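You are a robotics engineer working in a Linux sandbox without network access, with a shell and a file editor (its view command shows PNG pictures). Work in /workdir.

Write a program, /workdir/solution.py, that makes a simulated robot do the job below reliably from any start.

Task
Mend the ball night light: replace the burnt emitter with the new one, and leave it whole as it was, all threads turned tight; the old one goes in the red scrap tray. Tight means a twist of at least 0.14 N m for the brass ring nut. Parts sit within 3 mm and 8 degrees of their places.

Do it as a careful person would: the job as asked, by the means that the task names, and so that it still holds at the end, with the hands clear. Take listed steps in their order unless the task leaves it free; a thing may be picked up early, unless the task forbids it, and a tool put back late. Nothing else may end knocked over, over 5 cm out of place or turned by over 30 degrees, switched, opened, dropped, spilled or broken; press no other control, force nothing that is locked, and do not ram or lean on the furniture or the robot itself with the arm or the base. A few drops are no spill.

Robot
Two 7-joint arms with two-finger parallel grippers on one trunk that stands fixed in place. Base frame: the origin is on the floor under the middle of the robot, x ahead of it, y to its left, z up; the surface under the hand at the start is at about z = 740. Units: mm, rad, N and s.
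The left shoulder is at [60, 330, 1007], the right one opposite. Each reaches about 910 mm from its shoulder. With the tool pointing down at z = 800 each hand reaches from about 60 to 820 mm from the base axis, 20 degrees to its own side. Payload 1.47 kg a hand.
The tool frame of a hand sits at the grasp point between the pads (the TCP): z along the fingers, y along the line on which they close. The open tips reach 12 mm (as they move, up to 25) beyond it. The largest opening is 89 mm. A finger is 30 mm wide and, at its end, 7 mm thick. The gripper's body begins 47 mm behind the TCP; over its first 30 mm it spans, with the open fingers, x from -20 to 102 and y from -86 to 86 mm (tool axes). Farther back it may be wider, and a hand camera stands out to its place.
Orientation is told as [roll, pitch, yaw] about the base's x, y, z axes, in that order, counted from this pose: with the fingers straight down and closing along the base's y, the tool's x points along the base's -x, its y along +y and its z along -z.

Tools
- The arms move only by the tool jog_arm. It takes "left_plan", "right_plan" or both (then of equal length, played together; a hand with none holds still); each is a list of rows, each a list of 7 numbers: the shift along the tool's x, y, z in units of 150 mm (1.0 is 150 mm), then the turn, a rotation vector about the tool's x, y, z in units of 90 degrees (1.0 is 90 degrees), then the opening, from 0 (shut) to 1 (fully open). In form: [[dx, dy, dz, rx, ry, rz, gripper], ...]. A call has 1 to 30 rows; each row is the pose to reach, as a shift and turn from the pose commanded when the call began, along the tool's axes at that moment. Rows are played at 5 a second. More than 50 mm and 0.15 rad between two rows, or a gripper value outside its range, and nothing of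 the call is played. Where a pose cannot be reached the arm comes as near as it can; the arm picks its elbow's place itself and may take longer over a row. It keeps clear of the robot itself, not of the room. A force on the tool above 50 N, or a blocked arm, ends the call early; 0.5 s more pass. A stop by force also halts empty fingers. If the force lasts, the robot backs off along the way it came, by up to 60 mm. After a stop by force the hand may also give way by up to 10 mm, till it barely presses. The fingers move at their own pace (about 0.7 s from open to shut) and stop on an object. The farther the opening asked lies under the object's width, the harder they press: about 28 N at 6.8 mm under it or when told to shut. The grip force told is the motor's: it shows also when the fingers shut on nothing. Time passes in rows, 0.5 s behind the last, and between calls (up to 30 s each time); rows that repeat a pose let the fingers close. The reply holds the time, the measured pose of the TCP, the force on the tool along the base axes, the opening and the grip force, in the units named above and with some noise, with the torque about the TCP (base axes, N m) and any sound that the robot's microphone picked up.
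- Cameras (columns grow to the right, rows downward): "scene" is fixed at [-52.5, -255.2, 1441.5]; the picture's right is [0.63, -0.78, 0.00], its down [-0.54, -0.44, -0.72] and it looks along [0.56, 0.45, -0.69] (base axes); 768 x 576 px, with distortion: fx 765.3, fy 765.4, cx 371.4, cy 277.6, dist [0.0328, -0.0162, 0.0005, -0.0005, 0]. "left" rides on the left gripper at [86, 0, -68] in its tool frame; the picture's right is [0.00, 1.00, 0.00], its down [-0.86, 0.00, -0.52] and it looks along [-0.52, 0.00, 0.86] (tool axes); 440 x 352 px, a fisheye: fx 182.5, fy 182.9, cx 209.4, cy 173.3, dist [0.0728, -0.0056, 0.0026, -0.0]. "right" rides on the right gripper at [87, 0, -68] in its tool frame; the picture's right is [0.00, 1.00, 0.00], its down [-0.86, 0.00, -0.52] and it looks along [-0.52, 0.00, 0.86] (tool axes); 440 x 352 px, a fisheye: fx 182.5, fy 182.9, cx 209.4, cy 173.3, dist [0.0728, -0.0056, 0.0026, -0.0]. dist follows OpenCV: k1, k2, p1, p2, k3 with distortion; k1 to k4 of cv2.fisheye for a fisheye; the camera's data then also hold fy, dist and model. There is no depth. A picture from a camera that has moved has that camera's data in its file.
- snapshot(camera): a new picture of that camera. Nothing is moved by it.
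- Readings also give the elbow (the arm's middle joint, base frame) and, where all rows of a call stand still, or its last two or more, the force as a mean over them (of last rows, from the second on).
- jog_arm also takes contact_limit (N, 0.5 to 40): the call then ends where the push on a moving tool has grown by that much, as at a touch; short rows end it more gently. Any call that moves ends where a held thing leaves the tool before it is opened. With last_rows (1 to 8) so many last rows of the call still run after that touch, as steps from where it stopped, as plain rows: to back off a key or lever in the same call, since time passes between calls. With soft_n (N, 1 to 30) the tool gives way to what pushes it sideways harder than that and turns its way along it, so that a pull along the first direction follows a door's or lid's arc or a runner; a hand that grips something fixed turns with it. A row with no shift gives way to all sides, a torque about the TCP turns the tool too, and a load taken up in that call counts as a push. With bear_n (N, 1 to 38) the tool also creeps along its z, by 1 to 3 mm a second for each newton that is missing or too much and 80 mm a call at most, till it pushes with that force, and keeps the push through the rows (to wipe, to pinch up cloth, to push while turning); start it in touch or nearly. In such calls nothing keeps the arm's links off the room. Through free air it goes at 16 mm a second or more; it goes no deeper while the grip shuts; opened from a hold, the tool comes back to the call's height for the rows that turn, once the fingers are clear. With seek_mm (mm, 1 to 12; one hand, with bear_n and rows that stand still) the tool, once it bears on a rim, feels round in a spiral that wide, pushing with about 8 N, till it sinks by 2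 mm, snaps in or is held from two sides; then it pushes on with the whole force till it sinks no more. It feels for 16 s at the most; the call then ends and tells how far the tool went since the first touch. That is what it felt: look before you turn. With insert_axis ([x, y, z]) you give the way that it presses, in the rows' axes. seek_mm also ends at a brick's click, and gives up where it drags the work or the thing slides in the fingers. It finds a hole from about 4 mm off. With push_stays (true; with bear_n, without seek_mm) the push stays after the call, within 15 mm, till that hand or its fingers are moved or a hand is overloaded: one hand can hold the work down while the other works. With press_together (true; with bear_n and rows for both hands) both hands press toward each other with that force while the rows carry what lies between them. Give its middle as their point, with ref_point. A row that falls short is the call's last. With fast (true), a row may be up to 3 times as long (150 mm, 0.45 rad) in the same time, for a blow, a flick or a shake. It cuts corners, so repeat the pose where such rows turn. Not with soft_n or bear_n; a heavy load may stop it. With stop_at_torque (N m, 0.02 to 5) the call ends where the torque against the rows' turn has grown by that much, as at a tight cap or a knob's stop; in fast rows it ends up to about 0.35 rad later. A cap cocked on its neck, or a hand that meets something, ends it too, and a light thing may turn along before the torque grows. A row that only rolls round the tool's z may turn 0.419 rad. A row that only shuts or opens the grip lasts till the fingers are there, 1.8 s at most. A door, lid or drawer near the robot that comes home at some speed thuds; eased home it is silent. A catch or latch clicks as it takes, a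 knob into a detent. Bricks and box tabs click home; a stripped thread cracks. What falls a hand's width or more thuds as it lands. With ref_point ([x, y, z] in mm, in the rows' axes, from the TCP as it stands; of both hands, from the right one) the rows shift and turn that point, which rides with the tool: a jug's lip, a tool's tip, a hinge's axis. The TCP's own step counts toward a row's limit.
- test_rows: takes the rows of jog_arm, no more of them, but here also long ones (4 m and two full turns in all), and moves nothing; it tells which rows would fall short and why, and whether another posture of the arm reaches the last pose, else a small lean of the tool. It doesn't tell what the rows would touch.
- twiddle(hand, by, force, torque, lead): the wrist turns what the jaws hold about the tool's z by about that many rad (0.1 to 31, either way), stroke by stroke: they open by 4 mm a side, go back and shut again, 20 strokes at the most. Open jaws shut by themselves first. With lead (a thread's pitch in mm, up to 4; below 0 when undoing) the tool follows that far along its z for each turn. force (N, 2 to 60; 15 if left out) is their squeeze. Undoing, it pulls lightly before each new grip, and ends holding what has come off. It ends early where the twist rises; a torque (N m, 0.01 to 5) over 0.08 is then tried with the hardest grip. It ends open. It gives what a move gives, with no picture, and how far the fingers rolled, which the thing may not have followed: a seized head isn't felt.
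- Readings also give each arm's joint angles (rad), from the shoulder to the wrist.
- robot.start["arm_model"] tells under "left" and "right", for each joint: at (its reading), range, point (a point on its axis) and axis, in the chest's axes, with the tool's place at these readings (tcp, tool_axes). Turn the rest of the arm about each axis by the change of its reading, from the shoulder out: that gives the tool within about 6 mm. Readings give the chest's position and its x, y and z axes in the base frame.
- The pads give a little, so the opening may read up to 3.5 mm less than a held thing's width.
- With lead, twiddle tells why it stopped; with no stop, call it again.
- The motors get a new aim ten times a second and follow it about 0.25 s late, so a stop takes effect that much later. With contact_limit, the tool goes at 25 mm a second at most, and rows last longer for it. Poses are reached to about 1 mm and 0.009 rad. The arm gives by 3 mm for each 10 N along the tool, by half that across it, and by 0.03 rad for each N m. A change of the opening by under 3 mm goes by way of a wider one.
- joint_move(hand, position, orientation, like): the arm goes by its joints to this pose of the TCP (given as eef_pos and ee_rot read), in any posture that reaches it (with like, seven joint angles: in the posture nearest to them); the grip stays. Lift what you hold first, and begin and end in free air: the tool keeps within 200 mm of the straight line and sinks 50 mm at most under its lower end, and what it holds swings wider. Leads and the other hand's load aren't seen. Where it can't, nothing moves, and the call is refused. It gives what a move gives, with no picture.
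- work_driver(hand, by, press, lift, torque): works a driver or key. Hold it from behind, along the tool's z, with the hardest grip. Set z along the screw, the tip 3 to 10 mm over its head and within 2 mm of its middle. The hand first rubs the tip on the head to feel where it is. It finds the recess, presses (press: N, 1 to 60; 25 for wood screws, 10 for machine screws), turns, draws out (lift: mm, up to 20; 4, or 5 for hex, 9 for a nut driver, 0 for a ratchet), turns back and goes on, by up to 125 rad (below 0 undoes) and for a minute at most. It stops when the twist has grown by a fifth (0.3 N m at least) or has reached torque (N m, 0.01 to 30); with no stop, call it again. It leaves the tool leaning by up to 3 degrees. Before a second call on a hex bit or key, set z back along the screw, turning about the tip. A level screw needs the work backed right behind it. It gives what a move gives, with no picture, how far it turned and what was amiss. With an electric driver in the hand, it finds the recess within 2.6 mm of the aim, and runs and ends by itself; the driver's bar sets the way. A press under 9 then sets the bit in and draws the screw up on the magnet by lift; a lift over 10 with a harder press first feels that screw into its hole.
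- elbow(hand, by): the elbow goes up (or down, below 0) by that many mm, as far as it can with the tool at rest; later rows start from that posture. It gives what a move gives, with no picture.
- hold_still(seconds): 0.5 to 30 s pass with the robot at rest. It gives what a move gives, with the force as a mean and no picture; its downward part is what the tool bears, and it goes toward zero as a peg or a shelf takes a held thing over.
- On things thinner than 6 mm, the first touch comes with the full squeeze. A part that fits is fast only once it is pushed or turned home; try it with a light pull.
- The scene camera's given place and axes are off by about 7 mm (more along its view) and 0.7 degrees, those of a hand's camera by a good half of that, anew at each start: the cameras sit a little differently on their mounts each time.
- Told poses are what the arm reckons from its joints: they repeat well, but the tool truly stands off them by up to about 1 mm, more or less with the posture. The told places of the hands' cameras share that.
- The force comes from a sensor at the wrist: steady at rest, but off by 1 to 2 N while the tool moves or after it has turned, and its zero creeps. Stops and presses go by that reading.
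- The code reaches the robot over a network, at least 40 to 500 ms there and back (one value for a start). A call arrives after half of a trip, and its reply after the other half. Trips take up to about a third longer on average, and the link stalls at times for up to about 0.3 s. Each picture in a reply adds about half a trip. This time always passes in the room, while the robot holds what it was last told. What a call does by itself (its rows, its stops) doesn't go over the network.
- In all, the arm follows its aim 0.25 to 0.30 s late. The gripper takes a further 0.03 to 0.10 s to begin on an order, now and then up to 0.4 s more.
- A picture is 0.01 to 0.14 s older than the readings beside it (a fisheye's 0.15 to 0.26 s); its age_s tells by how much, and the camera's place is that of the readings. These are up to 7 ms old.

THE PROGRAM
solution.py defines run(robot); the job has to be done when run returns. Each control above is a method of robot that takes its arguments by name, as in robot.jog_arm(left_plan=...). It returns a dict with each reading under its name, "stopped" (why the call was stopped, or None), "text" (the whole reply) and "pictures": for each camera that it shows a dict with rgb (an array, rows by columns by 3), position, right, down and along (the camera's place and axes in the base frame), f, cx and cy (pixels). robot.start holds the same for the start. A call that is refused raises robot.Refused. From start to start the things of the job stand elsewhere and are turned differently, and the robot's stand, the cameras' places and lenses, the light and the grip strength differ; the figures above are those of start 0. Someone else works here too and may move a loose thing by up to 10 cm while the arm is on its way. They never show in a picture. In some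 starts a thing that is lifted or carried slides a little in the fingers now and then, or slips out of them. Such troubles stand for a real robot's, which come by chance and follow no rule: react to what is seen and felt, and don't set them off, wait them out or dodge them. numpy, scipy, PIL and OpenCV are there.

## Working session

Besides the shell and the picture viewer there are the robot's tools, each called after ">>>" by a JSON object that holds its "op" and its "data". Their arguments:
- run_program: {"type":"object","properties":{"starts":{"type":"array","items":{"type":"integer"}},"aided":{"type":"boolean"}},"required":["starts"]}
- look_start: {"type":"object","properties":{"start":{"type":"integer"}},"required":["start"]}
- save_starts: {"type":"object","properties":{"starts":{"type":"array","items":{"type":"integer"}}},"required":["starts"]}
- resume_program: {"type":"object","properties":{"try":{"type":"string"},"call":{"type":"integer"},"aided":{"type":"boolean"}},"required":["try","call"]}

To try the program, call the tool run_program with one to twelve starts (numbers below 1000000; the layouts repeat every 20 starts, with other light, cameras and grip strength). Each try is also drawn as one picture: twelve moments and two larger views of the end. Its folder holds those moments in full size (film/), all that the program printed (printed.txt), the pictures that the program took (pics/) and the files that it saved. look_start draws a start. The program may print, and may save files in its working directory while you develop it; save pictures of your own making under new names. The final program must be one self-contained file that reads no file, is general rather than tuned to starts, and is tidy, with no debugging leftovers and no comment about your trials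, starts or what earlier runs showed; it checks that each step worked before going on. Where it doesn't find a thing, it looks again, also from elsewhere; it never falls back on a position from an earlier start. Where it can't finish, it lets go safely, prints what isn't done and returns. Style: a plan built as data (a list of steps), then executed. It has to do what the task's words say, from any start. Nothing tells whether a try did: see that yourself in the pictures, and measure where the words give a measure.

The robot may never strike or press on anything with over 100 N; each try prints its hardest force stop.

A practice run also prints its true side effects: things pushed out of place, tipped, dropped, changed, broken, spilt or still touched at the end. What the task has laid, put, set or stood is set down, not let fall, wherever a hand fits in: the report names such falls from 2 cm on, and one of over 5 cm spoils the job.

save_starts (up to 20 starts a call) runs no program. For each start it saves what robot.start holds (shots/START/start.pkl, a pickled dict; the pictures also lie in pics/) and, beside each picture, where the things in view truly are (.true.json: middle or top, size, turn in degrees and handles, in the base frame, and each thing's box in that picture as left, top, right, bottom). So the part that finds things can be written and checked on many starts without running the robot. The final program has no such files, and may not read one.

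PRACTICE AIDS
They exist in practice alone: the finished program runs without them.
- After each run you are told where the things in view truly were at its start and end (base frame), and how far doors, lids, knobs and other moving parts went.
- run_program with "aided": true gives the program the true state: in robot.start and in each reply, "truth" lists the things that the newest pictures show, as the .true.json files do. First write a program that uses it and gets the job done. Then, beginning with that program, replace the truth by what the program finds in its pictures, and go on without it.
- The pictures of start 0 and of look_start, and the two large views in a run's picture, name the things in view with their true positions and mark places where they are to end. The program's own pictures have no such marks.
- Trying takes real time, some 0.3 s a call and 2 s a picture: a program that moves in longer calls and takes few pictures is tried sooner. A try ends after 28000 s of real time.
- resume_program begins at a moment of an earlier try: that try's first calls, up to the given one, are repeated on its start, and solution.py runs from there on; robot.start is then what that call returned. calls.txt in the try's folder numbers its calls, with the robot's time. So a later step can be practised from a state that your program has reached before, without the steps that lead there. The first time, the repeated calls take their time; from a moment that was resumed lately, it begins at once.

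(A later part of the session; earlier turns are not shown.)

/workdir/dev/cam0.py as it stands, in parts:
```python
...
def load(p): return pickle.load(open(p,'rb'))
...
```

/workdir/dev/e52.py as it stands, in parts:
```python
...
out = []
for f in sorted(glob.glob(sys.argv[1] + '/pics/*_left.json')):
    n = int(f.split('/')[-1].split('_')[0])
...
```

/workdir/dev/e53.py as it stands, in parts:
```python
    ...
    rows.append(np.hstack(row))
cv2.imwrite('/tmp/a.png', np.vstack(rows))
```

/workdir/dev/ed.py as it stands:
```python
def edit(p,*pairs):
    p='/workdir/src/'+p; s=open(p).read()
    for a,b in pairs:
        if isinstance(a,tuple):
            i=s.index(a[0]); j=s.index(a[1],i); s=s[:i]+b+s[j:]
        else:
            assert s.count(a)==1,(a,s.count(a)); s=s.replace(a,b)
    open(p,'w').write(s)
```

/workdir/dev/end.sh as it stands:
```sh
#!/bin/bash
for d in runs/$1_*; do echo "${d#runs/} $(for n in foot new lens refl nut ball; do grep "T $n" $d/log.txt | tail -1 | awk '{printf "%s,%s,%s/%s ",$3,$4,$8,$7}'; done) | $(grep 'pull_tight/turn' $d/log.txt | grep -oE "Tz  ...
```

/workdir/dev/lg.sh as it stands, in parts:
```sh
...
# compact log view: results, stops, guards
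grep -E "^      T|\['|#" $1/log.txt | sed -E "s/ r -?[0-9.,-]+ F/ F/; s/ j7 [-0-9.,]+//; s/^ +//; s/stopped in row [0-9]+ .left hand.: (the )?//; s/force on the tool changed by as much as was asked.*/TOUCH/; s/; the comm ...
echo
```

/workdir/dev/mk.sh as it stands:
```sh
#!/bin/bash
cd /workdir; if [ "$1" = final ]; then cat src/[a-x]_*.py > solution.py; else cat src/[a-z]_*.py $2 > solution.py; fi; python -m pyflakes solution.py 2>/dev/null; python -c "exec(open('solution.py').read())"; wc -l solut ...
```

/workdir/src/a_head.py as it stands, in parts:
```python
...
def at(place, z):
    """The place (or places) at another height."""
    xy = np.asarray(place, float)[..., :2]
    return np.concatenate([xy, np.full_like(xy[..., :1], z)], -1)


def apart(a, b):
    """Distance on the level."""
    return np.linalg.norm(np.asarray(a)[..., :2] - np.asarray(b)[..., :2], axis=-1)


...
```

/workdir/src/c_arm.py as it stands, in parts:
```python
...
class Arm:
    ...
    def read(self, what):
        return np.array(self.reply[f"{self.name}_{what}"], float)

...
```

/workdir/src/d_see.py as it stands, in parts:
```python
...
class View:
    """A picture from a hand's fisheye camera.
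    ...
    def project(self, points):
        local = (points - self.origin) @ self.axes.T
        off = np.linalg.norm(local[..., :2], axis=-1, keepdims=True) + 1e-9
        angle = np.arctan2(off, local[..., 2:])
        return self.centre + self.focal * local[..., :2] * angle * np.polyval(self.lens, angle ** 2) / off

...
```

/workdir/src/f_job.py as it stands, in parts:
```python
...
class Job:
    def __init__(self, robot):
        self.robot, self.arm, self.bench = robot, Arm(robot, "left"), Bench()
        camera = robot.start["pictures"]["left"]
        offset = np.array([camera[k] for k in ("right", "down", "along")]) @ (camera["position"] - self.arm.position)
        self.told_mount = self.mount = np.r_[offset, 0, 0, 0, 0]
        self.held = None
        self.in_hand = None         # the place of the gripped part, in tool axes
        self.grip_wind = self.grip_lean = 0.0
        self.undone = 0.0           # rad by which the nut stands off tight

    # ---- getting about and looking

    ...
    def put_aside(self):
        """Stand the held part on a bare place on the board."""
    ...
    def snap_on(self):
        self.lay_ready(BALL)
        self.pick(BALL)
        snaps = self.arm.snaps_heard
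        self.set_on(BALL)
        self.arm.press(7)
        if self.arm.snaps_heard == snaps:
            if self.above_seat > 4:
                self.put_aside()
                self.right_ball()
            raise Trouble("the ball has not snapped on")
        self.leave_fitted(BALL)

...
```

>>> {"op": "run_program", "data": {"starts": [120,125,127,130,136,192], "aided": true}}

```text
start 120: the program ran to its end; ended at 1101 s after 549 calls; force stops 0; side effects: none; picture: runs/043_start120/film.png
truly, at the start (base frame, mm): night light foot middle [383.0, 83.0, 770.0], turned -41.0 degrees; silver reflector middle [383.0, 83.0, 803.0], turned -41.0 degrees; new emitter middle [337.0, -101.0, 755.0], turned 61.0 degrees; brass ring nut middle [383.0, 83.0, 783.0], turned -41.0 degrees; night light ball middle [383.0, 83.0, 834.0], turned -41.0 degrees; red scrap tray top [481.0, -59.0, 752.0], turned 5.0 degrees; red scrap tray middle [481.0, -59.0, 759.0], turned 5.0 degrees; green project board middle [425.0, 12.0, 748.0], turned -87.0 degrees; night light leaflet middle [716.0, 41.0, 873.0], turned -99.0 degrees
truly, at the end (base frame, mm): night light foot middle [382.0, 83.0, 770.0], turned -41.0 degrees; silver reflector middle [383.0, 83.0, 803.0], turned -54.0 degrees; brass ring nut middle [382.0, 83.0, 783.0], turned 59.0 degrees; night light ball middle [383.0, 83.0, 834.0], turned 135.0 degrees; burnt emitter middle [481.0, -60.0, 759.0], turned 16.0 degrees; red scrap tray top [481.0, -59.0, 752.0], turned 5.0 degrees; green project board middle [425.0, 12.0, 748.0], turned -87.0 degrees; red scrap tray middle [481.0, -59.0, 759.0], turned 5.0 degrees; night light leaflet middle [716.0, 41.0, 873.0], turned -99.0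 degrees
Could not plug in the new emitter: the new emitter has slipped out
Could not put back the lens: the lens has slid in the fingers
Could not put back the reflector: the reflector does not go home
Could not snap on the ball: the ball has not snapped on
The night light is mended.

start 125: the program ran to its end; ended at 727 s after 527 calls; force stops 0; side effects: none; picture: runs/043_start125/film.png
truly, at the start (base frame, mm): night light foot middle [408.0, 99.0, 770.0], turned -109.0 degrees; silver reflector middle [408.0, 99.0, 803.0], turned -109.0 degrees; new emitter middle [316.0, -144.0, 755.0], turned -91.0 degrees; brass ring nut middle [408.0, 99.0, 783.0], turned -109.0 degrees; night light ball middle [408.0, 99.0, 834.0], turned -109.0 degrees; red scrap tray top [416.0, -34.0, 752.0], turned 139.0 degrees; red scrap tray middle [416.0, -34.0, 759.0], turned 139.0 degrees; green project board middle [379.0, 62.0, 748.0], turned -91.0 degrees; night light leaflet middle [706.0, 143.0, 873.0], turned -78.0 degrees
truly, at the end (base frame, mm): night light foot middle [408.0, 99.0, 770.0], turned -109.0 degrees; frosted lens middle [323.0, 65.0, 759.0], turned 144.0 degrees; silver reflector middle [469.0, 196.0, 767.0], turned -93.0 degrees; new emitter middle [316.0, -144.0, 755.0], turned -91.0 degrees; brass ring nut middle [380.0, 211.0, 756.0], turned 0.0 degrees; night light ball middle [299.0, 90.0, 768.0], turned -140.0 degrees; burnt emitter middle [408.0, 99.0, 793.0], turned -109.0 degrees; red scrap tray top [417.0, -34.0, 752.0], turned 139.0 degrees; green project board middle [379.0, 62.0, 748.0], turned -91.0 degrees; red scrap tray middle [417.0, -34.0, 759.0], turned 139.0 degrees; night light leaflet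 middle [706.0, 143.0, 873.0], turned -78.0 degrees
Could not take off the lens: stopped in row 4 (left hand): the held thing left the tool; t
Could not take off the lens: the part has slipped out
Could not take off the lens: the lens is not between the fingers
Could not take off the lens: the lens is not between the fingers
Could not take off the lens: the lens is not between the fingers
Could not take off the lens: the lens is not between the fingers
Could not take off the lens: the lens is not between the fingers
Could not take off the lens: the lens is not between the fingers
Not done: take off the lens; put the burnt emitter in the scrap tray; plug in the new emit

start 127: the program ran to its end; ended at 1021 s after 554 calls; force stops 0; side effects: none; picture: runs/043_start127/film.png
truly, at the start (base frame, mm): night light foot middle [402.0, 93.0, 770.0], turned -114.0 degrees; silver reflector middle [402.0, 93.0, 803.0], turned -114.0 degrees; new emitter middle [281.0, -30.0, 755.0], turned 7.0 degrees; brass ring nut middle [402.0, 93.0, 783.0], turned -114.0 degrees; night light ball middle [402.0, 93.0, 834.0], turned -114.0 degrees; red scrap tray top [330.0, -137.0, 752.0], turned -18.0 degrees; red scrap tray middle [330.0, -137.0, 759.0], turned -18.0 degrees; green project board middle [391.0, 53.0, 748.0], turned -99.0 degrees; night light leaflet middle [730.0, 144.0, 873.0], turned -89.0 degrees
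truly, at the end (base frame, mm): night light foot middle [403.0, 93.0, 770.0], turned -114.0 degrees; silver reflector middle [402.0, 93.0, 803.0], turned -116.0 degrees; brass ring nut middle [403.0, 93.0, 783.0], turned -26.0 degrees; night light ball middle [402.0, 93.0, 834.0], turned 65.0 degrees; burnt emitter middle [330.0, -137.0, 759.0], turned -82.0 degrees; red scrap tray top [330.0, -137.0, 752.0], turned -18.0 degrees; green project board middle [391.0, 53.0, 748.0], turned -99.0 degrees; red scrap tray middle [330.0, -137.0, 759.0], turned -18.0 degrees; night light leaflet middle [730.0, 144.0, 873.0], turned -89.0 degrees
Could not take off the lens: stopped in row 4 (left hand): the held thing left the tool; t
Could not plug in the new emitter: the new emitter has slipped out
Could not put back the lens: the lens has slid in the fingers
Could not put back the reflector: the reflector does not go home
Could not snap on the ball: the ball has not snapped on
The night light is mended.

start 130: the program ran to its end; ended at 759 s after 434 calls; force stops 0; side effects: none; picture: runs/043_start130/film.png
truly, at the start (base frame, mm): night light foot middle [436.0, 116.0, 770.0], turned -149.0 degrees; silver reflector middle [436.0, 116.0, 803.0], turned -149.0 degrees; new emitter middle [322.0, -148.0, 747.0], turned -23.0 degrees; brass ring nut middle [436.0, 116.0, 783.0], turned -149.0 degrees; night light ball middle [436.0, 116.0, 834.0], turned -149.0 degrees; red scrap tray top [422.0, -137.0, 752.0], turned 24.0 degrees; red scrap tray middle [422.0, -137.0, 759.0], turned 24.0 degrees; green project board middle [466.0, 88.0, 748.0], turned -90.0 degrees; night light leaflet middle [764.0, -35.0, 873.0], turned -86.0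 degrees
truly, at the end (base frame, mm): night light foot middle [434.0, 117.0, 770.0], turned -149.0 degrees; silver reflector middle [434.0, 117.0, 803.0], turned -150.0 degrees; brass ring nut middle [434.0, 117.0, 783.0], turned -51.0 degrees; night light ball middle [434.0, 117.0, 834.0], turned -148.0 degrees; burnt emitter middle [423.0, -138.0, 759.0], turned -80.0 degrees; red scrap tray top [423.0, -137.0, 752.0], turned 24.0 degrees; green project board middle [467.0, 88.0, 748.0], turned -90.0 degrees; red scrap tray middle [423.0, -137.0, 759.0], turned 24.0 degrees; night light leaflet middle [764.0, -35.0, 873.0], turned -86.0 degrees
Could not lay the new emitter ready: the new emitter has slipped out
Could not put back the lens: the lens does not go home
Could not put back the reflector: the reflector does not go home
Could not snap on the ball: the ball does not go home
The night light is mended.

start 136: the program ran to its end; ended at 1558 s after 760 calls; force stops 0; side effects: none; picture: runs/043_start136/film.png
truly, at the start (base frame, mm): night light foot middle [533.0, 97.0, 770.0], turned -57.0 degrees; silver reflector middle [533.0, 97.0, 803.0], turned -57.0 degrees; new emitter middle [619.0, 4.0, 755.0], turned -93.0 degrees; brass ring nut middle [533.0, 97.0, 783.0], turned -57.0 degrees; night light ball middle [533.0, 97.0, 834.0], turned -57.0 degrees; red scrap tray top [559.0, -110.0, 752.0], turned -32.0 degrees; red scrap tray middle [559.0, -110.0, 759.0], turned -32.0 degrees; green project board middle [570.0, 90.0, 748.0], turned -85.0 degrees
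truly, at the end (base frame, mm): night light foot middle [528.0, 99.0, 770.0], turned -56.0 degrees; silver reflector middle [529.0, 99.0, 803.0], turned -57.0 degrees; brass ring nut middle [528.0, 99.0, 783.0], turned 42.0 degrees; night light ball middle [529.0, 99.0, 834.0], turned -92.0 degrees; burnt emitter middle [559.0, -110.0, 759.0], turned -49.0 degrees; red scrap tray top [559.0, -110.0, 752.0], turned -32.0 degrees; green project board middle [570.0, 90.0, 748.0], turned -85.0 degrees; red scrap tray middle [559.0, -110.0, 759.0], turned -32.0 degrees; night light leaflet middle [893.0, 15.0, 873.0], turned -104.0 degrees
Could not plug in the new emitter: the new emitter does not go home
Could not put back the lens: the lens does not go home
Could not put back the reflector: the reflector does not go home
Could not snap on the ball: the ball has not snapped on
Could not snap on the ball: the ball has not snapped on
The night light is mended.

start 192: the program ran to its end; ended at 1249 s after 709 calls; force stops 0; side effects: none; picture: runs/043_start192/film.png
truly, at the start (base frame, mm): night light foot middle [708.0, 33.0, 770.0], turned -128.0 degrees; silver reflector middle [708.0, 33.0, 803.0], turned -128.0 degrees; new emitter middle [582.0, -75.0, 751.0], turned 117.0 degrees; brass ring nut middle [708.0, 33.0, 783.0], turned -128.0 degrees; night light ball middle [708.0, 33.0, 834.0], turned -128.0 degrees; red scrap tray top [700.0, -170.0, 752.0], turned 89.0 degrees; red scrap tray middle [700.0, -170.0, 759.0], turned 89.0 degrees; green project board middle [718.0, 39.0, 748.0], turned -92.0 degrees
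truly, at the end (base frame, mm): night light foot middle [690.0, 41.0, 770.0], turned -127.0 degrees; silver reflector middle [690.0, 41.0, 803.0], turned -127.0 degrees; brass ring nut middle [690.0, 41.0, 783.0], turned -28.0 degrees; night light ball middle [690.0, 41.0, 834.0], turned -122.0 degrees; burnt emitter middle [701.0, -172.0, 759.0], turned -176.0 degrees; red scrap tray top [700.0, -170.0, 752.0], turned 89.0 degrees; green project board middle [718.0, 39.0, 748.0], turned -92.0 degrees; red scrap tray middle [700.0, -170.0, 759.0], turned 89.0 degrees; night light leaflet middle [1029.0, 123.0, 873.0], turned -74.0 degrees
Could not take off the lens: the part has slipped out
Could not put back the lens: the lens has slid in the fingers
Could not put back the reflector: the reflector does not go home
Could not snap on the ball: the ball has not snapped on
Could not snap on the ball: the ball has not snapped on
The night light is mended.
```

```bash
cd /workdir; grep -E "INJECT|T lens|!!" runs/043_start125/log.txt | cut -c1-110 | head -32; for s in 120 127 130 136 192; do echo == $s; awk '/## snap on/{f=1} f' runs/043_start$s/log.txt | grep -E "INJECT|T ball|!!|touch_down  \[.*84[67]" | sed -E 's/^ +//; s/T ball //; s/## !! Could not snap on the ball: the ball/!!/; s/# touch_down .*->/td/' | awk '{ if ($1 ~ /^[0-9]/) { k=$5; if (k!=p) printf "%s,%s:%s ", $1,$2,$5; p=k } else printf "[%s] ", $0 }'; echo; done; dev/end.sh 043
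```

```text
## INJECT ring nut fitted 9.7 6 w 51.6
## INJECT reflector fitted 21.5 6 w 32.1
      T lens 408 99 802 -109 0 796
## INJECT lens fitted 4.7 8 w 13.2
## !! Could not take off the lens: stopped in row 4 (left hand): the held thing left the tool; the commanded p
      T lens 408 99 802 -109 0 795
      T lens 331 15 833 -129 0 827
## !! Could not take off the lens: the part has slipped out
      T lens 323 65 759 144 90 745
## !! Could not take off the lens: the lens is not between the fingers
## !! Could not take off the lens: the lens is not between the fingers
## !! Could not take off the lens: the lens is not between the fingers
## !! Could not take off the lens: the lens is not between the fingers
## !! Could not take off the lens: the lens is not between the fingers
## !! Could not take off the lens: the lens is not between the fingers
## !! Not done: take off the lens; put the burnt emitter in the scrap tray; plug in the new emitter; put back 
== 120
[## INJECloose 8.8 -7 w 39.5] 383,83:8 [td 9.10] 411,194:0 409,192:38 405,193:89 406,194:83 407,194:53 406,195:22 [!! has not snapped on] 409,192:0 382,83:1 [td -1.50] [## !! The night light is mended.] 383,83:0 
== 127
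[## INJECloose 8.0 7 w 39.4] 402,93:8 [td 8.40] 324,9:0 323,10:38 323,10:83 324,10:38 [!! has not snapped on] 326,9:0 402,93:1 [td -0.60] [## !! The night light is mended.] 402,93:0 
== 130
[## INJECloose 7.9 -2 w 40.0] 435,117:2 [td 7.70] [!! does not go home] 489,250:1 475,224:0 435,117:1 [## !! The night light is mended.] 434,117:0 
== 136
[## INJECloose 8.1 7 w 39.7] 528,99:13 [td 14.70] 582,233:12 565,211:0 563,208:38 543,206:134 545,206:127 561,198:142 561,195:112 556,197:83 [!! has not snapped on] 563,201:72 [td 8.30] 583,234:73 567,207:68 563,206:21 561,205:22 548,202:88 549,203:83 548,202:38 [!! has not snapped on] 548,200:0 529,100:3 [td -1.00] [## !! The night light is mended.] 529,99:0 
== 192
[## INJECloose 8.7 6 w 39.6] 690,41:6 [td 8.90] 676,177:7 660,154:0 660,155:38 653,162:104 650,163:97 660,163:89 659,165:53 [!! has not snapped on] 661,165:23 690,41:24 [td 8.70] 658,155:21 644,159:104 651,158:97 654,159:68 656,160:43 [!! has not snapped on] 653,162:0 690,42:1 [td -0.70] [## !! The night light is mended.] 690,41:0 
043_start120 382,83,748/0 382,83,786/1 383,83,795/1 383,83,784/0 382,83,775/0 383,83,814/0  | .13 .17 .2 .23 
043_start125 323,65,745/90 469,196,748/0 380,211,748/0 299,90,740/21  | 
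043_start127 403,93,748/0 403,93,786/0 403,93,795/1 402,93,784/0 403,93,775/0 402,93,814/0  | .13 .15 .2 .21 .25 
043_start130 434,117,748/0 434,117,786/0 435,117,795/1 434,117,784/0 434,117,775/0 434,117,814/0  | .14 .16 .19 .23 
043_start136 528,99,748/0 528,99,786/0 528,99,796/0 529,99,784/0 528,99,775/0 529,99,814/0  | .13 .16 .2 .23 
043_start192 690,41,748/0 690,41,786/0 690,42,796/0 690,41,784/0 690,41,775/0 690,41,814/0  | .1 .17 .19 .23 
```

```bash
cd /workdir && awk '/INJECT lens/{f=1} f' runs/043_start125/log.txt | sed -n '1,110p' | awk '/grip_fitted/{f=1} f' | sed -E "s/ j7 [-0-9.,]+//; s/ r [-0-9.,e]+//; s/take_off\///" | cut -c1-210 | head -42
```

```text
128 grip_fitted/find_lamp/travel  l t206.8 407.5,98.6,841.2 F -0.4,0,0 Tz -0.01 w 41.7 g 0.0  
129 snap  grip_fitted/find_lamp
    # fit_place  foot [408.1  98.6 748. ] -> [408.4  98.8 748. ] 1.00
130 grip_fitted/descend  l t208.7 408.2,98.4,823.5 F 0.2,0.1,0.2 Tz 0.0 w 41.7 g 0.1 {'contact_limit': 4} 
131 grip_fitted/x_grip/grip  l t210 408.2,98.4,823.5 F 0.1,0.1,0 Tz 0.0 w 21.9 g 23.0  
132 lift/x_free/comes_free  l t211.7 408.1,98.5,833.4 F 0,0.1,-0.1 Tz 0.01 w 21.9 g 23.2  
    # roomiest_pose  lens [304.   4. 748.] -> [304.    4.  775.5] 0.37 [-0. -0.]
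133 put_aside/look_at/travel  l t212.9 409,98.5,855 F 0.3,0.1,0 Tz 0.01 w 21.9 g 22.7  
134 put_aside/look_at/travel  l t214.6 331.5,14.8,854.7 F -0.5,0.5,-0.3 Tz 0.0 w 21.9 g 22.8  
135 snap  put_aside/look_at
      T lens 331 15 833 -129 0 827
136 put_aside/set_down/lower/travel  l t216.1 303.5,4.7,854.5 F -0.6,0.5,-0.3 Tz 0.01 w 21.9 g 22.4  
137 put_aside/set_down/lower/touch_down/descend  l t219.1 304.2,4.1,805.2 F 0.1,0,-0.1 Tz -0.01 w 11.7 g 0.1 {'contact_limit': 4} ['stopped in row 12 (left hand): the held thing left the tool; the commanded pos
## !! Could not take off the lens: the part has slipped out
138 recover  l t220.2 304.2,4.2,805.1 F 0.1,0,-0.1 Tz -0.01 w 17.7 g 0.0  
139 recover  l t221.7 304.2,4.3,847.9 F -0.1,0.1,-0.4 Tz -0.02 w 17.7 g 0.2  
140 take_stock/find_lamp/travel  l t223.6 408.7,99.3,841.1 F 0.4,-0.4,0.5 Tz -0.01 w 88.5 g 0.1  
141 snap  take_stock/find_lamp
      T lens 323 65 759 144 90 745
    # fit_place  foot [408.4  98.8 748. ] -> [408.3  98.8 748. ] 1.00
142 take_stock/find_tray/look_at/travel  l t225.4 471.3,-0.4,848.1 F 0.3,0,-0.2 Tz 0.01 w 88.5 g 0.0  
143 snap  take_stock/find_tray/look_at
    # tray_in  -> [416.6 -34.1] 139 [45. 35.]
144 take_stock/find_loose/look_at/travel  l t227.8 364.1,-133.4,840.8 F -0.1,0.2,-0.5 Tz -0.01 w 88.5 g 0.1  
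145 snap  take_stock/find_loose/look_at
    # fit_place  new [ 315.7 -144.4  748. ] -> [ 315.8 -144.7  748. ] 1.00
    # middle_suits  new [ 315.8 -144.7  748. ] -> True
146 take_stock/find_loose/look_at/travel  l t230.8 341.9,114.7,841.6 F 0.3,-0.1,-0.2 Tz 0.0 w 88.5 g 0.0  
147 snap  take_stock/find_loose/look_at
    # fit_place  ball [298.8  89.8 748. ] -> [299.   89.9 748. ] 1.00
    # middle_suits  ball [299.   89.9 748. ] -> True
148 take_stock/find_loose/look_at/travel  l t233.1 410.1,251.3,841.3 F 1.1,-0.8,0.3 Tz 0.0 w 88.5 g 0.0  
149 snap  take_stock/find_loose/look_at
    # fit_place  ring [380.6 211.  748. ] -> [380.2 211.3 748. ] 1.00
    # middle_suits  ring [380.2 211.3 748. ] -> True
150 take_stock/find_loose/look_at/travel  l t234.8 475.7,237.7,841.3 F 0.8,-0.8,0.4 Tz 0.0 w 88.5 g 0.0  
151 snap  take_stock/find_loose/look_at
    # fit_place  reflector [470.1 195.9 748. ] -> [470.1 195.9 748. ] 0.98
    # middle_suits  reflector [470.1 195.9 748. ] -> True
152 take_stock/find_loose/look_at/travel  l t237.7 350.4,21.9,841.2 F 0.1,0.1,-0.2 Tz 0.0 w 88.5 g 0.0  
153 snap  take_stock/find_loose/look_at
    # fit_place  lens [304.2   4.1 748. ] -> [305.2   0.5 748. ] 0.08
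```

```bash
cd /workdir && cat > /tmp/e.py <<'EOF'
import sys; sys.path.insert(0, 'dev')
from ed import edit
edit('f_job.py',
 ("""        self.undone = 0.0           # rad by which the nut stands off tight
""", """        self.undone = 0.0           # rad by which the nut stands off tight
        self.ball_misses = 0
"""),
 ("""            if self.above_seat > 4:
                self.put_aside()
""", """            self.ball_misses += 1
            # A ball that has only slid in the fingers rights itself when it is put aside the first time.
            if self.above_seat > 4 and self.ball_misses > 1:
                self.put_aside()
"""))
EOF
python /tmp/e.py; dev/mk.sh final; awk 'length>120' solution.py | wc -l; cp solution.py dev/final_044.py; (for i in 1 12 104 107; do echo "$i 2 0.01"; done | timeout 500 xargs -P 2 -L1 python dev/fake.py)
```

```text
1232 solution.py
0
1 2 OK 525 324 59 2 2  [] 
12 2 OK 547 330 54 2 5  [] 
104 2 OK 526 325 54 2 6 [411, 542, 420] [] 
107 2 OK 517 321 57 1 4 [480, 497, 659] [] 
```

>>> {"op": "run_program", "data": {"starts": [142,143,144,145,146,147,148,149,150,151,212,153]}}

```text
start 142: the program ran to its end; ended at 484 s after 285 calls; force stops 0; side effects: none; picture: runs/044_start142/film.png
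truly, at the start (base frame, mm): night light foot middle [446.0, 211.0, 770.0], turned -69.0 degrees; silver reflector middle [446.0, 211.0, 803.0], turned -69.0 degrees; new emitter middle [427.0, -28.0, 755.0], turned 56.0 degrees; brass ring nut middle [446.0, 211.0, 783.0], turned -69.0 degrees; night light ball middle [446.0, 211.0, 834.0], turned -69.0 degrees; red scrap tray top [488.0, 90.0, 752.0], turned 174.0 degrees; red scrap tray middle [488.0, 90.0, 759.0], turned 174.0 degrees; green project board middle [457.0, 146.0, 748.0], turned -94.0 degrees; night light leaflet middle [765.0, 195.0, 873.0], turned -83.0 degrees
truly, at the end (base frame, mm): night light foot middle [445.0, 212.0, 770.0], turned -69.0 degrees; silver reflector middle [445.0, 212.0, 803.0], turned -69.0 degrees; brass ring nut middle [445.0, 212.0, 783.0], turned 13.0 degrees; night light ball middle [445.0, 212.0, 834.0], turned -69.0 degrees; burnt emitter middle [488.0, 90.0, 759.0], turned -40.0 degrees; red scrap tray top [488.0, 90.0, 752.0], turned 174.0 degrees; green project board middle [457.0, 146.0, 748.0], turned -94.0 degrees; red scrap tray middle [488.0, 90.0, 759.0], turned 174.0 degrees; night light leaflet middle [765.0, 195.0, 873.0], turned -83.0 degrees
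The night light is mended.

start 143: the program ran to its end; ended at 453 s after 288 calls; force stops 0; side effects: none; picture: runs/044_start143/film.png
truly, at the start (base frame, mm): night light foot middle [393.0, 108.0, 770.0], turned -53.0 degrees; silver reflector middle [393.0, 108.0, 803.0], turned -53.0 degrees; new emitter middle [521.0, 58.0, 755.0], turned 55.0 degrees; brass ring nut middle [393.0, 108.0, 783.0], turned -53.0 degrees; night light ball middle [393.0, 108.0, 834.0], turned -53.0 degrees; red scrap tray top [480.0, -36.0, 752.0], turned 123.0 degrees; green project board middle [445.0, 137.0, 748.0], turned -87.0 degrees; red scrap tray middle [480.0, -36.0, 759.0], turned 123.0 degrees; night light leaflet middle [737.0, 32.0, 873.0], turned -82.0 degrees
truly, at the end (base frame, mm): night light foot middle [392.0, 108.0, 770.0], turned -52.0 degrees; silver reflector middle [392.0, 109.0, 803.0], turned -63.0 degrees; brass ring nut middle [392.0, 108.0, 783.0], turned 32.0 degrees; night light ball middle [392.0, 109.0, 834.0], turned -53.0 degrees; burnt emitter middle [480.0, -36.0, 759.0], turned -60.0 degrees; red scrap tray top [481.0, -36.0, 752.0], turned 123.0 degrees; green project board middle [446.0, 137.0, 748.0], turned -87.0 degrees; red scrap tray middle [481.0, -36.0, 759.0], turned 123.0 degrees; night light leaflet middle [737.0, 32.0, 873.0], turned -82.0 degrees
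Could not screw the ring nut tight: stopped in row 1 (left hand): the held thing left the tool; the commanded pose is now the measured one
The night light is mended.

start 144: the program ran to its end; ended at 487 s after 270 calls; force stops 0; side effects: none; picture: runs/044_start144/film.png
truly, at the start (base frame, mm): night light foot middle [425.0, 117.0, 770.0], turned -43.0 degrees; silver reflector middle [425.0, 117.0, 803.0], turned -43.0 degrees; new emitter middle [537.0, 48.0, 755.0], turned -34.0 degrees; brass ring nut middle [425.0, 117.0, 783.0], turned -43.0 degrees; night light ball middle [425.0, 117.0, 834.0], turned -43.0 degrees; red scrap tray top [359.0, -143.0, 752.0], turned -19.0 degrees; red scrap tray middle [359.0, -143.0, 759.0], turned -19.0 degrees; green project board middle [444.0, 79.0, 748.0], turned -89.0 degrees; night light leaflet middle [732.0, 38.0, 873.0], turned -79.0 degrees
truly, at the end (base frame, mm): night light foot middle [424.0, 118.0, 770.0], turned -43.0 degrees; silver reflector middle [424.0, 117.0, 803.0], turned -38.0 degrees; brass ring nut middle [424.0, 118.0, 783.0], turned 44.0 degrees; night light ball middle [424.0, 117.0, 834.0], turned -43.0 degrees; burnt emitter middle [360.0, -144.0, 759.0], turned -13.0 degrees; red scrap tray top [360.0, -143.0, 752.0], turned -19.0 degrees; green project board middle [445.0, 79.0, 748.0], turned -89.0 degrees; red scrap tray middle [360.0, -143.0, 759.0], turned -19.0 degrees; night light leaflet middle [732.0, 38.0, 873.0], turned -79.0 degrees
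The night light is mended.

start 145: the program ran to its end; ended at 492 s after 265 calls; force stops 0; side effects: none; picture: runs/044_start145/film.png
truly, at the start (base frame, mm): night light foot middle [408.0, 99.0, 770.0], turned -109.0 degrees; silver reflector middle [408.0, 99.0, 803.0], turned -109.0 degrees; new emitter middle [316.0, -144.0, 755.0], turned -91.0 degrees; brass ring nut middle [408.0, 99.0, 783.0], turned -109.0 degrees; night light ball middle [408.0, 99.0, 834.0], turned -109.0 degrees; red scrap tray top [416.0, -34.0, 752.0], turned 139.0 degrees; red scrap tray middle [416.0, -34.0, 759.0], turned 139.0 degrees; green project board middle [379.0, 62.0, 748.0], turned -91.0 degrees; night light leaflet middle [706.0, 142.0, 873.0], turned -78.0 degrees
truly, at the end (base frame, mm): night light foot middle [408.0, 98.0, 770.0], turned -109.0 degrees; silver reflector middle [408.0, 98.0, 803.0], turned -109.0 degrees; brass ring nut middle [408.0, 98.0, 783.0], turned -9.0 degrees; night light ball middle [408.0, 98.0, 834.0], turned -110.0 degrees; burnt emitter middle [417.0, -34.0, 759.0], turned -98.0 degrees; red scrap tray top [417.0, -34.0, 752.0], turned 139.0 degrees; green project board middle [379.0, 62.0, 748.0], turned -91.0 degrees; red scrap tray middle [417.0, -34.0, 759.0], turned 139.0 degrees; night light leaflet middle [706.0, 142.0, 873.0], turned -78.0 degrees
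The night light is mended.

start 146: the program ran to its end; ended at 455 s after 266 calls; force stops 0; side effects: none; picture: runs/044_start146/film.png
truly, at the start (base frame, mm): night light foot middle [452.0, 63.0, 770.0], turned -83.0 degrees; silver reflector middle [452.0, 63.0, 803.0], turned -83.0 degrees; new emitter middle [348.0, 91.0, 755.0], turned -104.0 degrees; brass ring nut middle [452.0, 63.0, 783.0], turned -83.0 degrees; night light ball middle [452.0, 63.0, 834.0], turned -83.0 degrees; red scrap tray top [348.0, -104.0, 752.0], turned 160.0 degrees; red scrap tray middle [348.0, -104.0, 759.0], turned 160.0 degrees; green project board middle [420.0, 97.0, 748.0], turned -95.0 degrees; night light leaflet middle [730.0, 29.0, 873.0], turned -78.0 degrees
truly, at the end (base frame, mm): night light foot middle [452.0, 64.0, 770.0], turned -82.0 degrees; silver reflector middle [453.0, 64.0, 803.0], turned -82.0 degrees; brass ring nut middle [452.0, 64.0, 783.0], turned 23.0 degrees; night light ball middle [453.0, 64.0, 834.0], turned -84.0 degrees; burnt emitter middle [348.0, -105.0, 759.0], turned -49.0 degrees; red scrap tray top [348.0, -105.0, 752.0], turned 160.0 degrees; green project board middle [420.0, 96.0, 748.0], turned -95.0 degrees; red scrap tray middle [348.0, -105.0, 759.0], turned 160.0 degrees; night light leaflet middle [730.0, 29.0, 873.0], turned -78.0 degrees
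The night light is mended.

start 147: the program ran to its end; ended at 466 s after 266 calls; force stops 0; side effects: none; picture: runs/044_start147/film.png
truly, at the start (base frame, mm): night light foot middle [402.0, 93.0, 770.0], turned -114.0 degrees; silver reflector middle [402.0, 93.0, 803.0], turned -114.0 degrees; new emitter middle [281.0, -30.0, 755.0], turned 7.0 degrees; brass ring nut middle [402.0, 93.0, 783.0], turned -114.0 degrees; night light ball middle [402.0, 93.0, 834.0], turned -114.0 degrees; red scrap tray top [330.0, -137.0, 752.0], turned -18.0 degrees; red scrap tray middle [330.0, -137.0, 759.0], turned -18.0 degrees; night light leaflet middle [730.0, 144.0, 873.0], turned -89.0 degrees; green project board middle [391.0, 53.0, 748.0], turned -99.0 degrees
truly, at the end (base frame, mm): night light foot middle [402.0, 93.0, 770.0], turned -114.0 degrees; silver reflector middle [402.0, 93.0, 803.0], turned -114.0 degrees; brass ring nut middle [402.0, 93.0, 783.0], turned -13.0 degrees; night light ball middle [402.0, 93.0, 834.0], turned -114.0 degrees; burnt emitter middle [330.0, -137.0, 759.0], turned -82.0 degrees; red scrap tray top [330.0, -137.0, 752.0], turned -18.0 degrees; green project board middle [391.0, 53.0, 748.0], turned -99.0 degrees; red scrap tray middle [330.0, -137.0, 759.0], turned -18.0 degrees; night light leaflet middle [730.0, 144.0, 873.0], turned -89.0 degrees
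The night light is mended.

start 148: the program ran to its end; ended at 517 s after 282 calls; force stops 0; side effects: none; picture: runs/044_start148/film.png
truly, at the start (base frame, mm): night light foot middle [501.0, 27.0, 770.0], turned -113.0 degrees; silver reflector middle [501.0, 27.0, 803.0], turned -113.0 degrees; new emitter middle [281.0, -39.0, 747.0], turned 59.0 degrees; brass ring nut middle [501.0, 27.0, 783.0], turned -113.0 degrees; night light ball middle [501.0, 27.0, 834.0], turned -113.0 degrees; red scrap tray top [401.0, -133.0, 752.0], turned -35.0 degrees; red scrap tray middle [401.0, -133.0, 759.0], turned -35.0 degrees; green project board middle [447.0, 79.0, 748.0], turned -92.0 degrees; night light leaflet middle [735.0, 99.0, 873.0], turned -79.0 degrees
truly, at the end (base frame, mm): night light foot middle [500.0, 29.0, 770.0], turned -114.0 degrees; silver reflector middle [500.0, 29.0, 803.0], turned -114.0 degrees; brass ring nut middle [500.0, 29.0, 783.0], turned -6.0 degrees; night light ball middle [500.0, 29.0, 834.0], turned -114.0 degrees; burnt emitter middle [402.0, -133.0, 759.0], turned -98.0 degrees; red scrap tray top [402.0, -133.0, 752.0], turned -35.0 degrees; green project board middle [447.0, 79.0, 748.0], turned -92.0 degrees; night light leaflet middle [735.0, 99.0, 873.0], turned -79.0 degrees; red scrap tray middle [402.0, -133.0, 759.0], turned -35.0 degrees
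The night light is mended.

start 149: the program ran to its end; ended at 448 s after 265 calls; force stops 0; side effects: none; picture: runs/044_start149/film.png
truly, at the start (base frame, mm): night light foot middle [375.0, 98.0, 770.0], turned -100.0 degrees; silver reflector middle [375.0, 98.0, 803.0], turned -100.0 degrees; new emitter middle [502.0, 88.0, 755.0], turned 22.0 degrees; brass ring nut middle [375.0, 98.0, 783.0], turned -100.0 degrees; night light ball middle [375.0, 98.0, 834.0], turned -100.0 degrees; red scrap tray top [373.0, -114.0, 752.0], turned -35.0 degrees; red scrap tray middle [373.0, -114.0, 759.0], turned -35.0 degrees; green project board middle [428.0, 101.0, 748.0], turned -92.0 degrees; night light leaflet middle [687.0, 103.0, 873.0], turned -92.0 degrees
truly, at the end (base frame, mm): night light foot middle [376.0, 99.0, 770.0], turned -99.0 degrees; silver reflector middle [376.0, 100.0, 803.0], turned -97.0 degrees; brass ring nut middle [376.0, 99.0, 783.0], turned 4.0 degrees; night light ball middle [376.0, 100.0, 834.0], turned -101.0 degrees; burnt emitter middle [374.0, -114.0, 759.0], turned -83.0 degrees; red scrap tray top [373.0, -114.0, 752.0], turned -35.0 degrees; green project board middle [428.0, 101.0, 748.0], turned -92.0 degrees; red scrap tray middle [373.0, -114.0, 759.0], turned -35.0 degrees; night light leaflet middle [687.0, 103.0, 873.0], turned -92.0 degrees
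The night light is mended.

start 150: the program ran to its end; ended at 595 s after 323 calls; force stops 0; side effects: none; picture: runs/044_start150/film.png
truly, at the start (base frame, mm): night light foot middle [436.0, 117.0, 770.0], turned -149.0 degrees; silver reflector middle [436.0, 117.0, 803.0], turned -149.0 degrees; new emitter middle [322.0, -148.0, 747.0], turned -23.0 degrees; brass ring nut middle [436.0, 117.0, 783.0], turned -149.0 degrees; night light ball middle [436.0, 117.0, 834.0], turned -149.0 degrees; red scrap tray top [422.0, -137.0, 752.0], turned 24.0 degrees; red scrap tray middle [422.0, -137.0, 759.0], turned 24.0 degrees; green project board middle [466.0, 88.0, 748.0], turned -90.0 degrees; night light leaflet middle [764.0, -35.0, 873.0], turned -86.0 degrees
truly, at the end (base frame, mm): night light foot middle [434.0, 117.0, 770.0], turned -150.0 degrees; silver reflector middle [435.0, 117.0, 803.0], turned -151.0 degrees; brass ring nut middle [434.0, 117.0, 783.0], turned -56.0 degrees; night light ball middle [435.0, 117.0, 834.0], turned -148.0 degrees; burnt emitter middle [422.0, -136.0, 759.0], turned -75.0 degrees; red scrap tray top [423.0, -137.0, 752.0], turned 24.0 degrees; green project board middle [467.0, 88.0, 748.0], turned -90.0 degrees; red scrap tray middle [423.0, -137.0, 759.0], turned 24.0 degrees; night light leaflet middle [764.0, -35.0, 873.0], turned -86.0 degrees
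Could not put back the lens: the lens is not between the fingers
Could not screw the ring nut tight: stopped in row 7 (left hand): the held thing left the tool; the commanded pose is now the measured one
The night light is mended.

start 151: the program ran to its end; ended at 464 s after 268 calls; force stops 0; side effects: none; picture: runs/044_start151/film.png
truly, at the start (base frame, mm): night light foot middle [455.0, 65.0, 770.0], turned -102.0 degrees; silver reflector middle [455.0, 65.0, 803.0], turned -102.0 degrees; new emitter middle [336.0, 48.0, 755.0], turned -126.0 degrees; brass ring nut middle [455.0, 65.0, 783.0], turned -102.0 degrees; night light ball middle [455.0, 65.0, 834.0], turned -102.0 degrees; red scrap tray top [462.0, -82.0, 752.0], turned -90.0 degrees; red scrap tray middle [462.0, -82.0, 759.0], turned -90.0 degrees; green project board middle [412.0, 108.0, 748.0], turned -90.0 degrees; night light leaflet middle [681.0, 126.0, 873.0], turned -93.0 degrees
truly, at the end (base frame, mm): night light foot middle [454.0, 65.0, 770.0], turned -102.0 degrees; silver reflector middle [454.0, 65.0, 803.0], turned -101.0 degrees; brass ring nut middle [454.0, 65.0, 783.0], turned -3.0 degrees; night light ball middle [454.0, 65.0, 834.0], turned -102.0 degrees; burnt emitter middle [462.0, -82.0, 759.0], turned -143.0 degrees; red scrap tray top [462.0, -82.0, 752.0], turned -90.0 degrees; green project board middle [412.0, 108.0, 748.0], turned -90.0 degrees; red scrap tray middle [462.0, -82.0, 759.0], turned -90.0 degrees; night light leaflet middle [681.0, 126.0, 873.0], turned -93.0 degrees
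The night light is mended.

start 212: the program ran to its end; ended at 511 s after 301 calls; force stops 0; side effects: none; picture: runs/044_start212/film.png
truly, at the start (base frame, mm): night light foot middle [708.0, 33.0, 770.0], turned -128.0 degrees; silver reflector middle [708.0, 33.0, 803.0], turned -128.0 degrees; new emitter middle [582.0, -75.0, 751.0], turned 117.0 degrees; brass ring nut middle [708.0, 33.0, 783.0], turned -128.0 degrees; night light ball middle [708.0, 33.0, 834.0], turned -128.0 degrees; red scrap tray top [700.0, -170.0, 752.0], turned 89.0 degrees; red scrap tray middle [700.0, -170.0, 759.0], turned 89.0 degrees
truly, at the end (base frame, mm): night light foot middle [690.0, 41.0, 770.0], turned -128.0 degrees; silver reflector middle [690.0, 41.0, 803.0], turned -127.0 degrees; brass ring nut middle [690.0, 41.0, 783.0], turned -26.0 degrees; night light ball middle [690.0, 41.0, 834.0], turned -125.0 degrees; burnt emitter middle [701.0, -170.0, 759.0], turned -171.0 degrees; red scrap tray top [700.0, -170.0, 752.0], turned 89.0 degrees; green project board middle [718.0, 39.0, 748.0], turned -92.0 degrees; red scrap tray middle [700.0, -170.0, 759.0], turned 89.0 degrees; night light leaflet middle [1029.0, 123.0, 873.0], turned -74.0 degrees
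The night light is mended.

start 153: the program ran to its end; ended at 507 s after 299 calls; force stops 0; side effects: none; picture: runs/044_start153/film.png
truly, at the start (base frame, mm): night light foot middle [442.0, 135.0, 770.0], turned -72.0 degrees; silver reflector middle [442.0, 135.0, 803.0], turned -72.0 degrees; new emitter middle [298.0, 65.0, 747.0], turned 176.0 degrees; brass ring nut middle [442.0, 135.0, 783.0], turned -72.0 degrees; night light ball middle [442.0, 135.0, 834.0], turned -72.0 degrees; red scrap tray top [408.0, -99.0, 752.0], turned -179.0 degrees; red scrap tray middle [408.0, -99.0, 759.0], turned -179.0 degrees; green project board middle [473.0, 124.0, 748.0], turned -90.0 degrees; night light leaflet middle [743.0, 87.0, 873.0], turned -100.0 degrees
truly, at the end (base frame, mm): night light foot middle [441.0, 135.0, 770.0], turned -72.0 degrees; silver reflector middle [441.0, 135.0, 803.0], turned -72.0 degrees; brass ring nut middle [441.0, 135.0, 783.0], turned 31.0 degrees; night light ball middle [441.0, 135.0, 834.0], turned -69.0 degrees; burnt emitter middle [408.0, -100.0, 759.0], turned -25.0 degrees; red scrap tray top [408.0, -99.0, 752.0], turned -179.0 degrees; green project board middle [473.0, 123.0, 748.0], turned -90.0 degrees; red scrap tray middle [408.0, -99.0, 759.0], turned -179.0 degrees; night light leaflet middle [743.0, 87.0, 873.0], turned -100.0 degrees
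The night light is mended.
```

```bash
cd /workdir; cat > dev/e54.py <<'EOF'
"""per try: the lamp with the new emitter on, with the lens on, and the last film frame"""
import json, cv2, numpy as np, sys, glob
exec(open('dev/final_044.py').read())
C = np.array([[0, 1, 0], [-0.857, 0, -0.515], [-0.515, 0, 0.857]])
def view(f):
    p = json.load(open(f)); p['rgb'] = cv2.imread(f[:-4] + 'png')[..., ::-1]
    cam = np.array([p[k] for k in ('right', 'down', 'along')])
    axes = Rotation.from_matrix(cam.T @ C).as_matrix(); tcp = np.array(p['position']) - axes @ [86, 0, -68]
    return View(p, tcp, axes, 89, np.r_[cam @ (p['position'] - tcp), 0, 0, 0, 0])
tiles = []
for d in sorted(glob.glob(f'runs/{sys.argv[1]}_start*')):
    vs = [view(f) for f in sorted(glob.glob(d + '/pics/*_left.json'))]
    foot = vs[-1].tcp; row = []
    over = [i for i, v in enumerate(vs) if apart(v.tcp, foot) < 8]
    for z in (847.5, 874):      # carrying the lens, carrying the reflector
        i = [i for i in over if abs(vs[i].tcp[2] - z) < 3.5 or (z < 850 and abs(vs[i].tcp[2] - 854.5) < 2)]
        i = [k for k in i if k > len(vs) // 2]
        i = i[-1] if z < 850 else [k for k in i if k > last][0]
        last = i
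        v = vs[i] if z < 850 else vs[i]
        u = v.project(at(foot, 798))
        row.append(cv2.resize(cv2.getRectSubPix(v.picture['rgb'][..., ::-1].copy(), (80, 80), tuple(map(float, u))), (170, 170), interpolation=cv2.INTER_CUBIC))
    row.append(cv2.resize(cv2.imread(sorted(glob.glob(d + '/film/*.png'))[-1]), (226, 170), interpolation=cv2.INTER_AREA))
    im = (255 * (np.hstack(row) / 255.) ** 0.8).astype(np.uint8); cv2.putText(im, d[14:], (3, 16), 0, 0.55, (0, 255, 255), 2); tiles.append(im)
while len(tiles) % 3: tiles.append(tiles[0] * 0)
cv2.imwrite('/tmp/a.png', np.vstack([np.hstack(tiles[i:i + 3]) for i in range(0, len(tiles), 3)]))
EOF
python dev/e54.py 044
```

```text
(no output)
```

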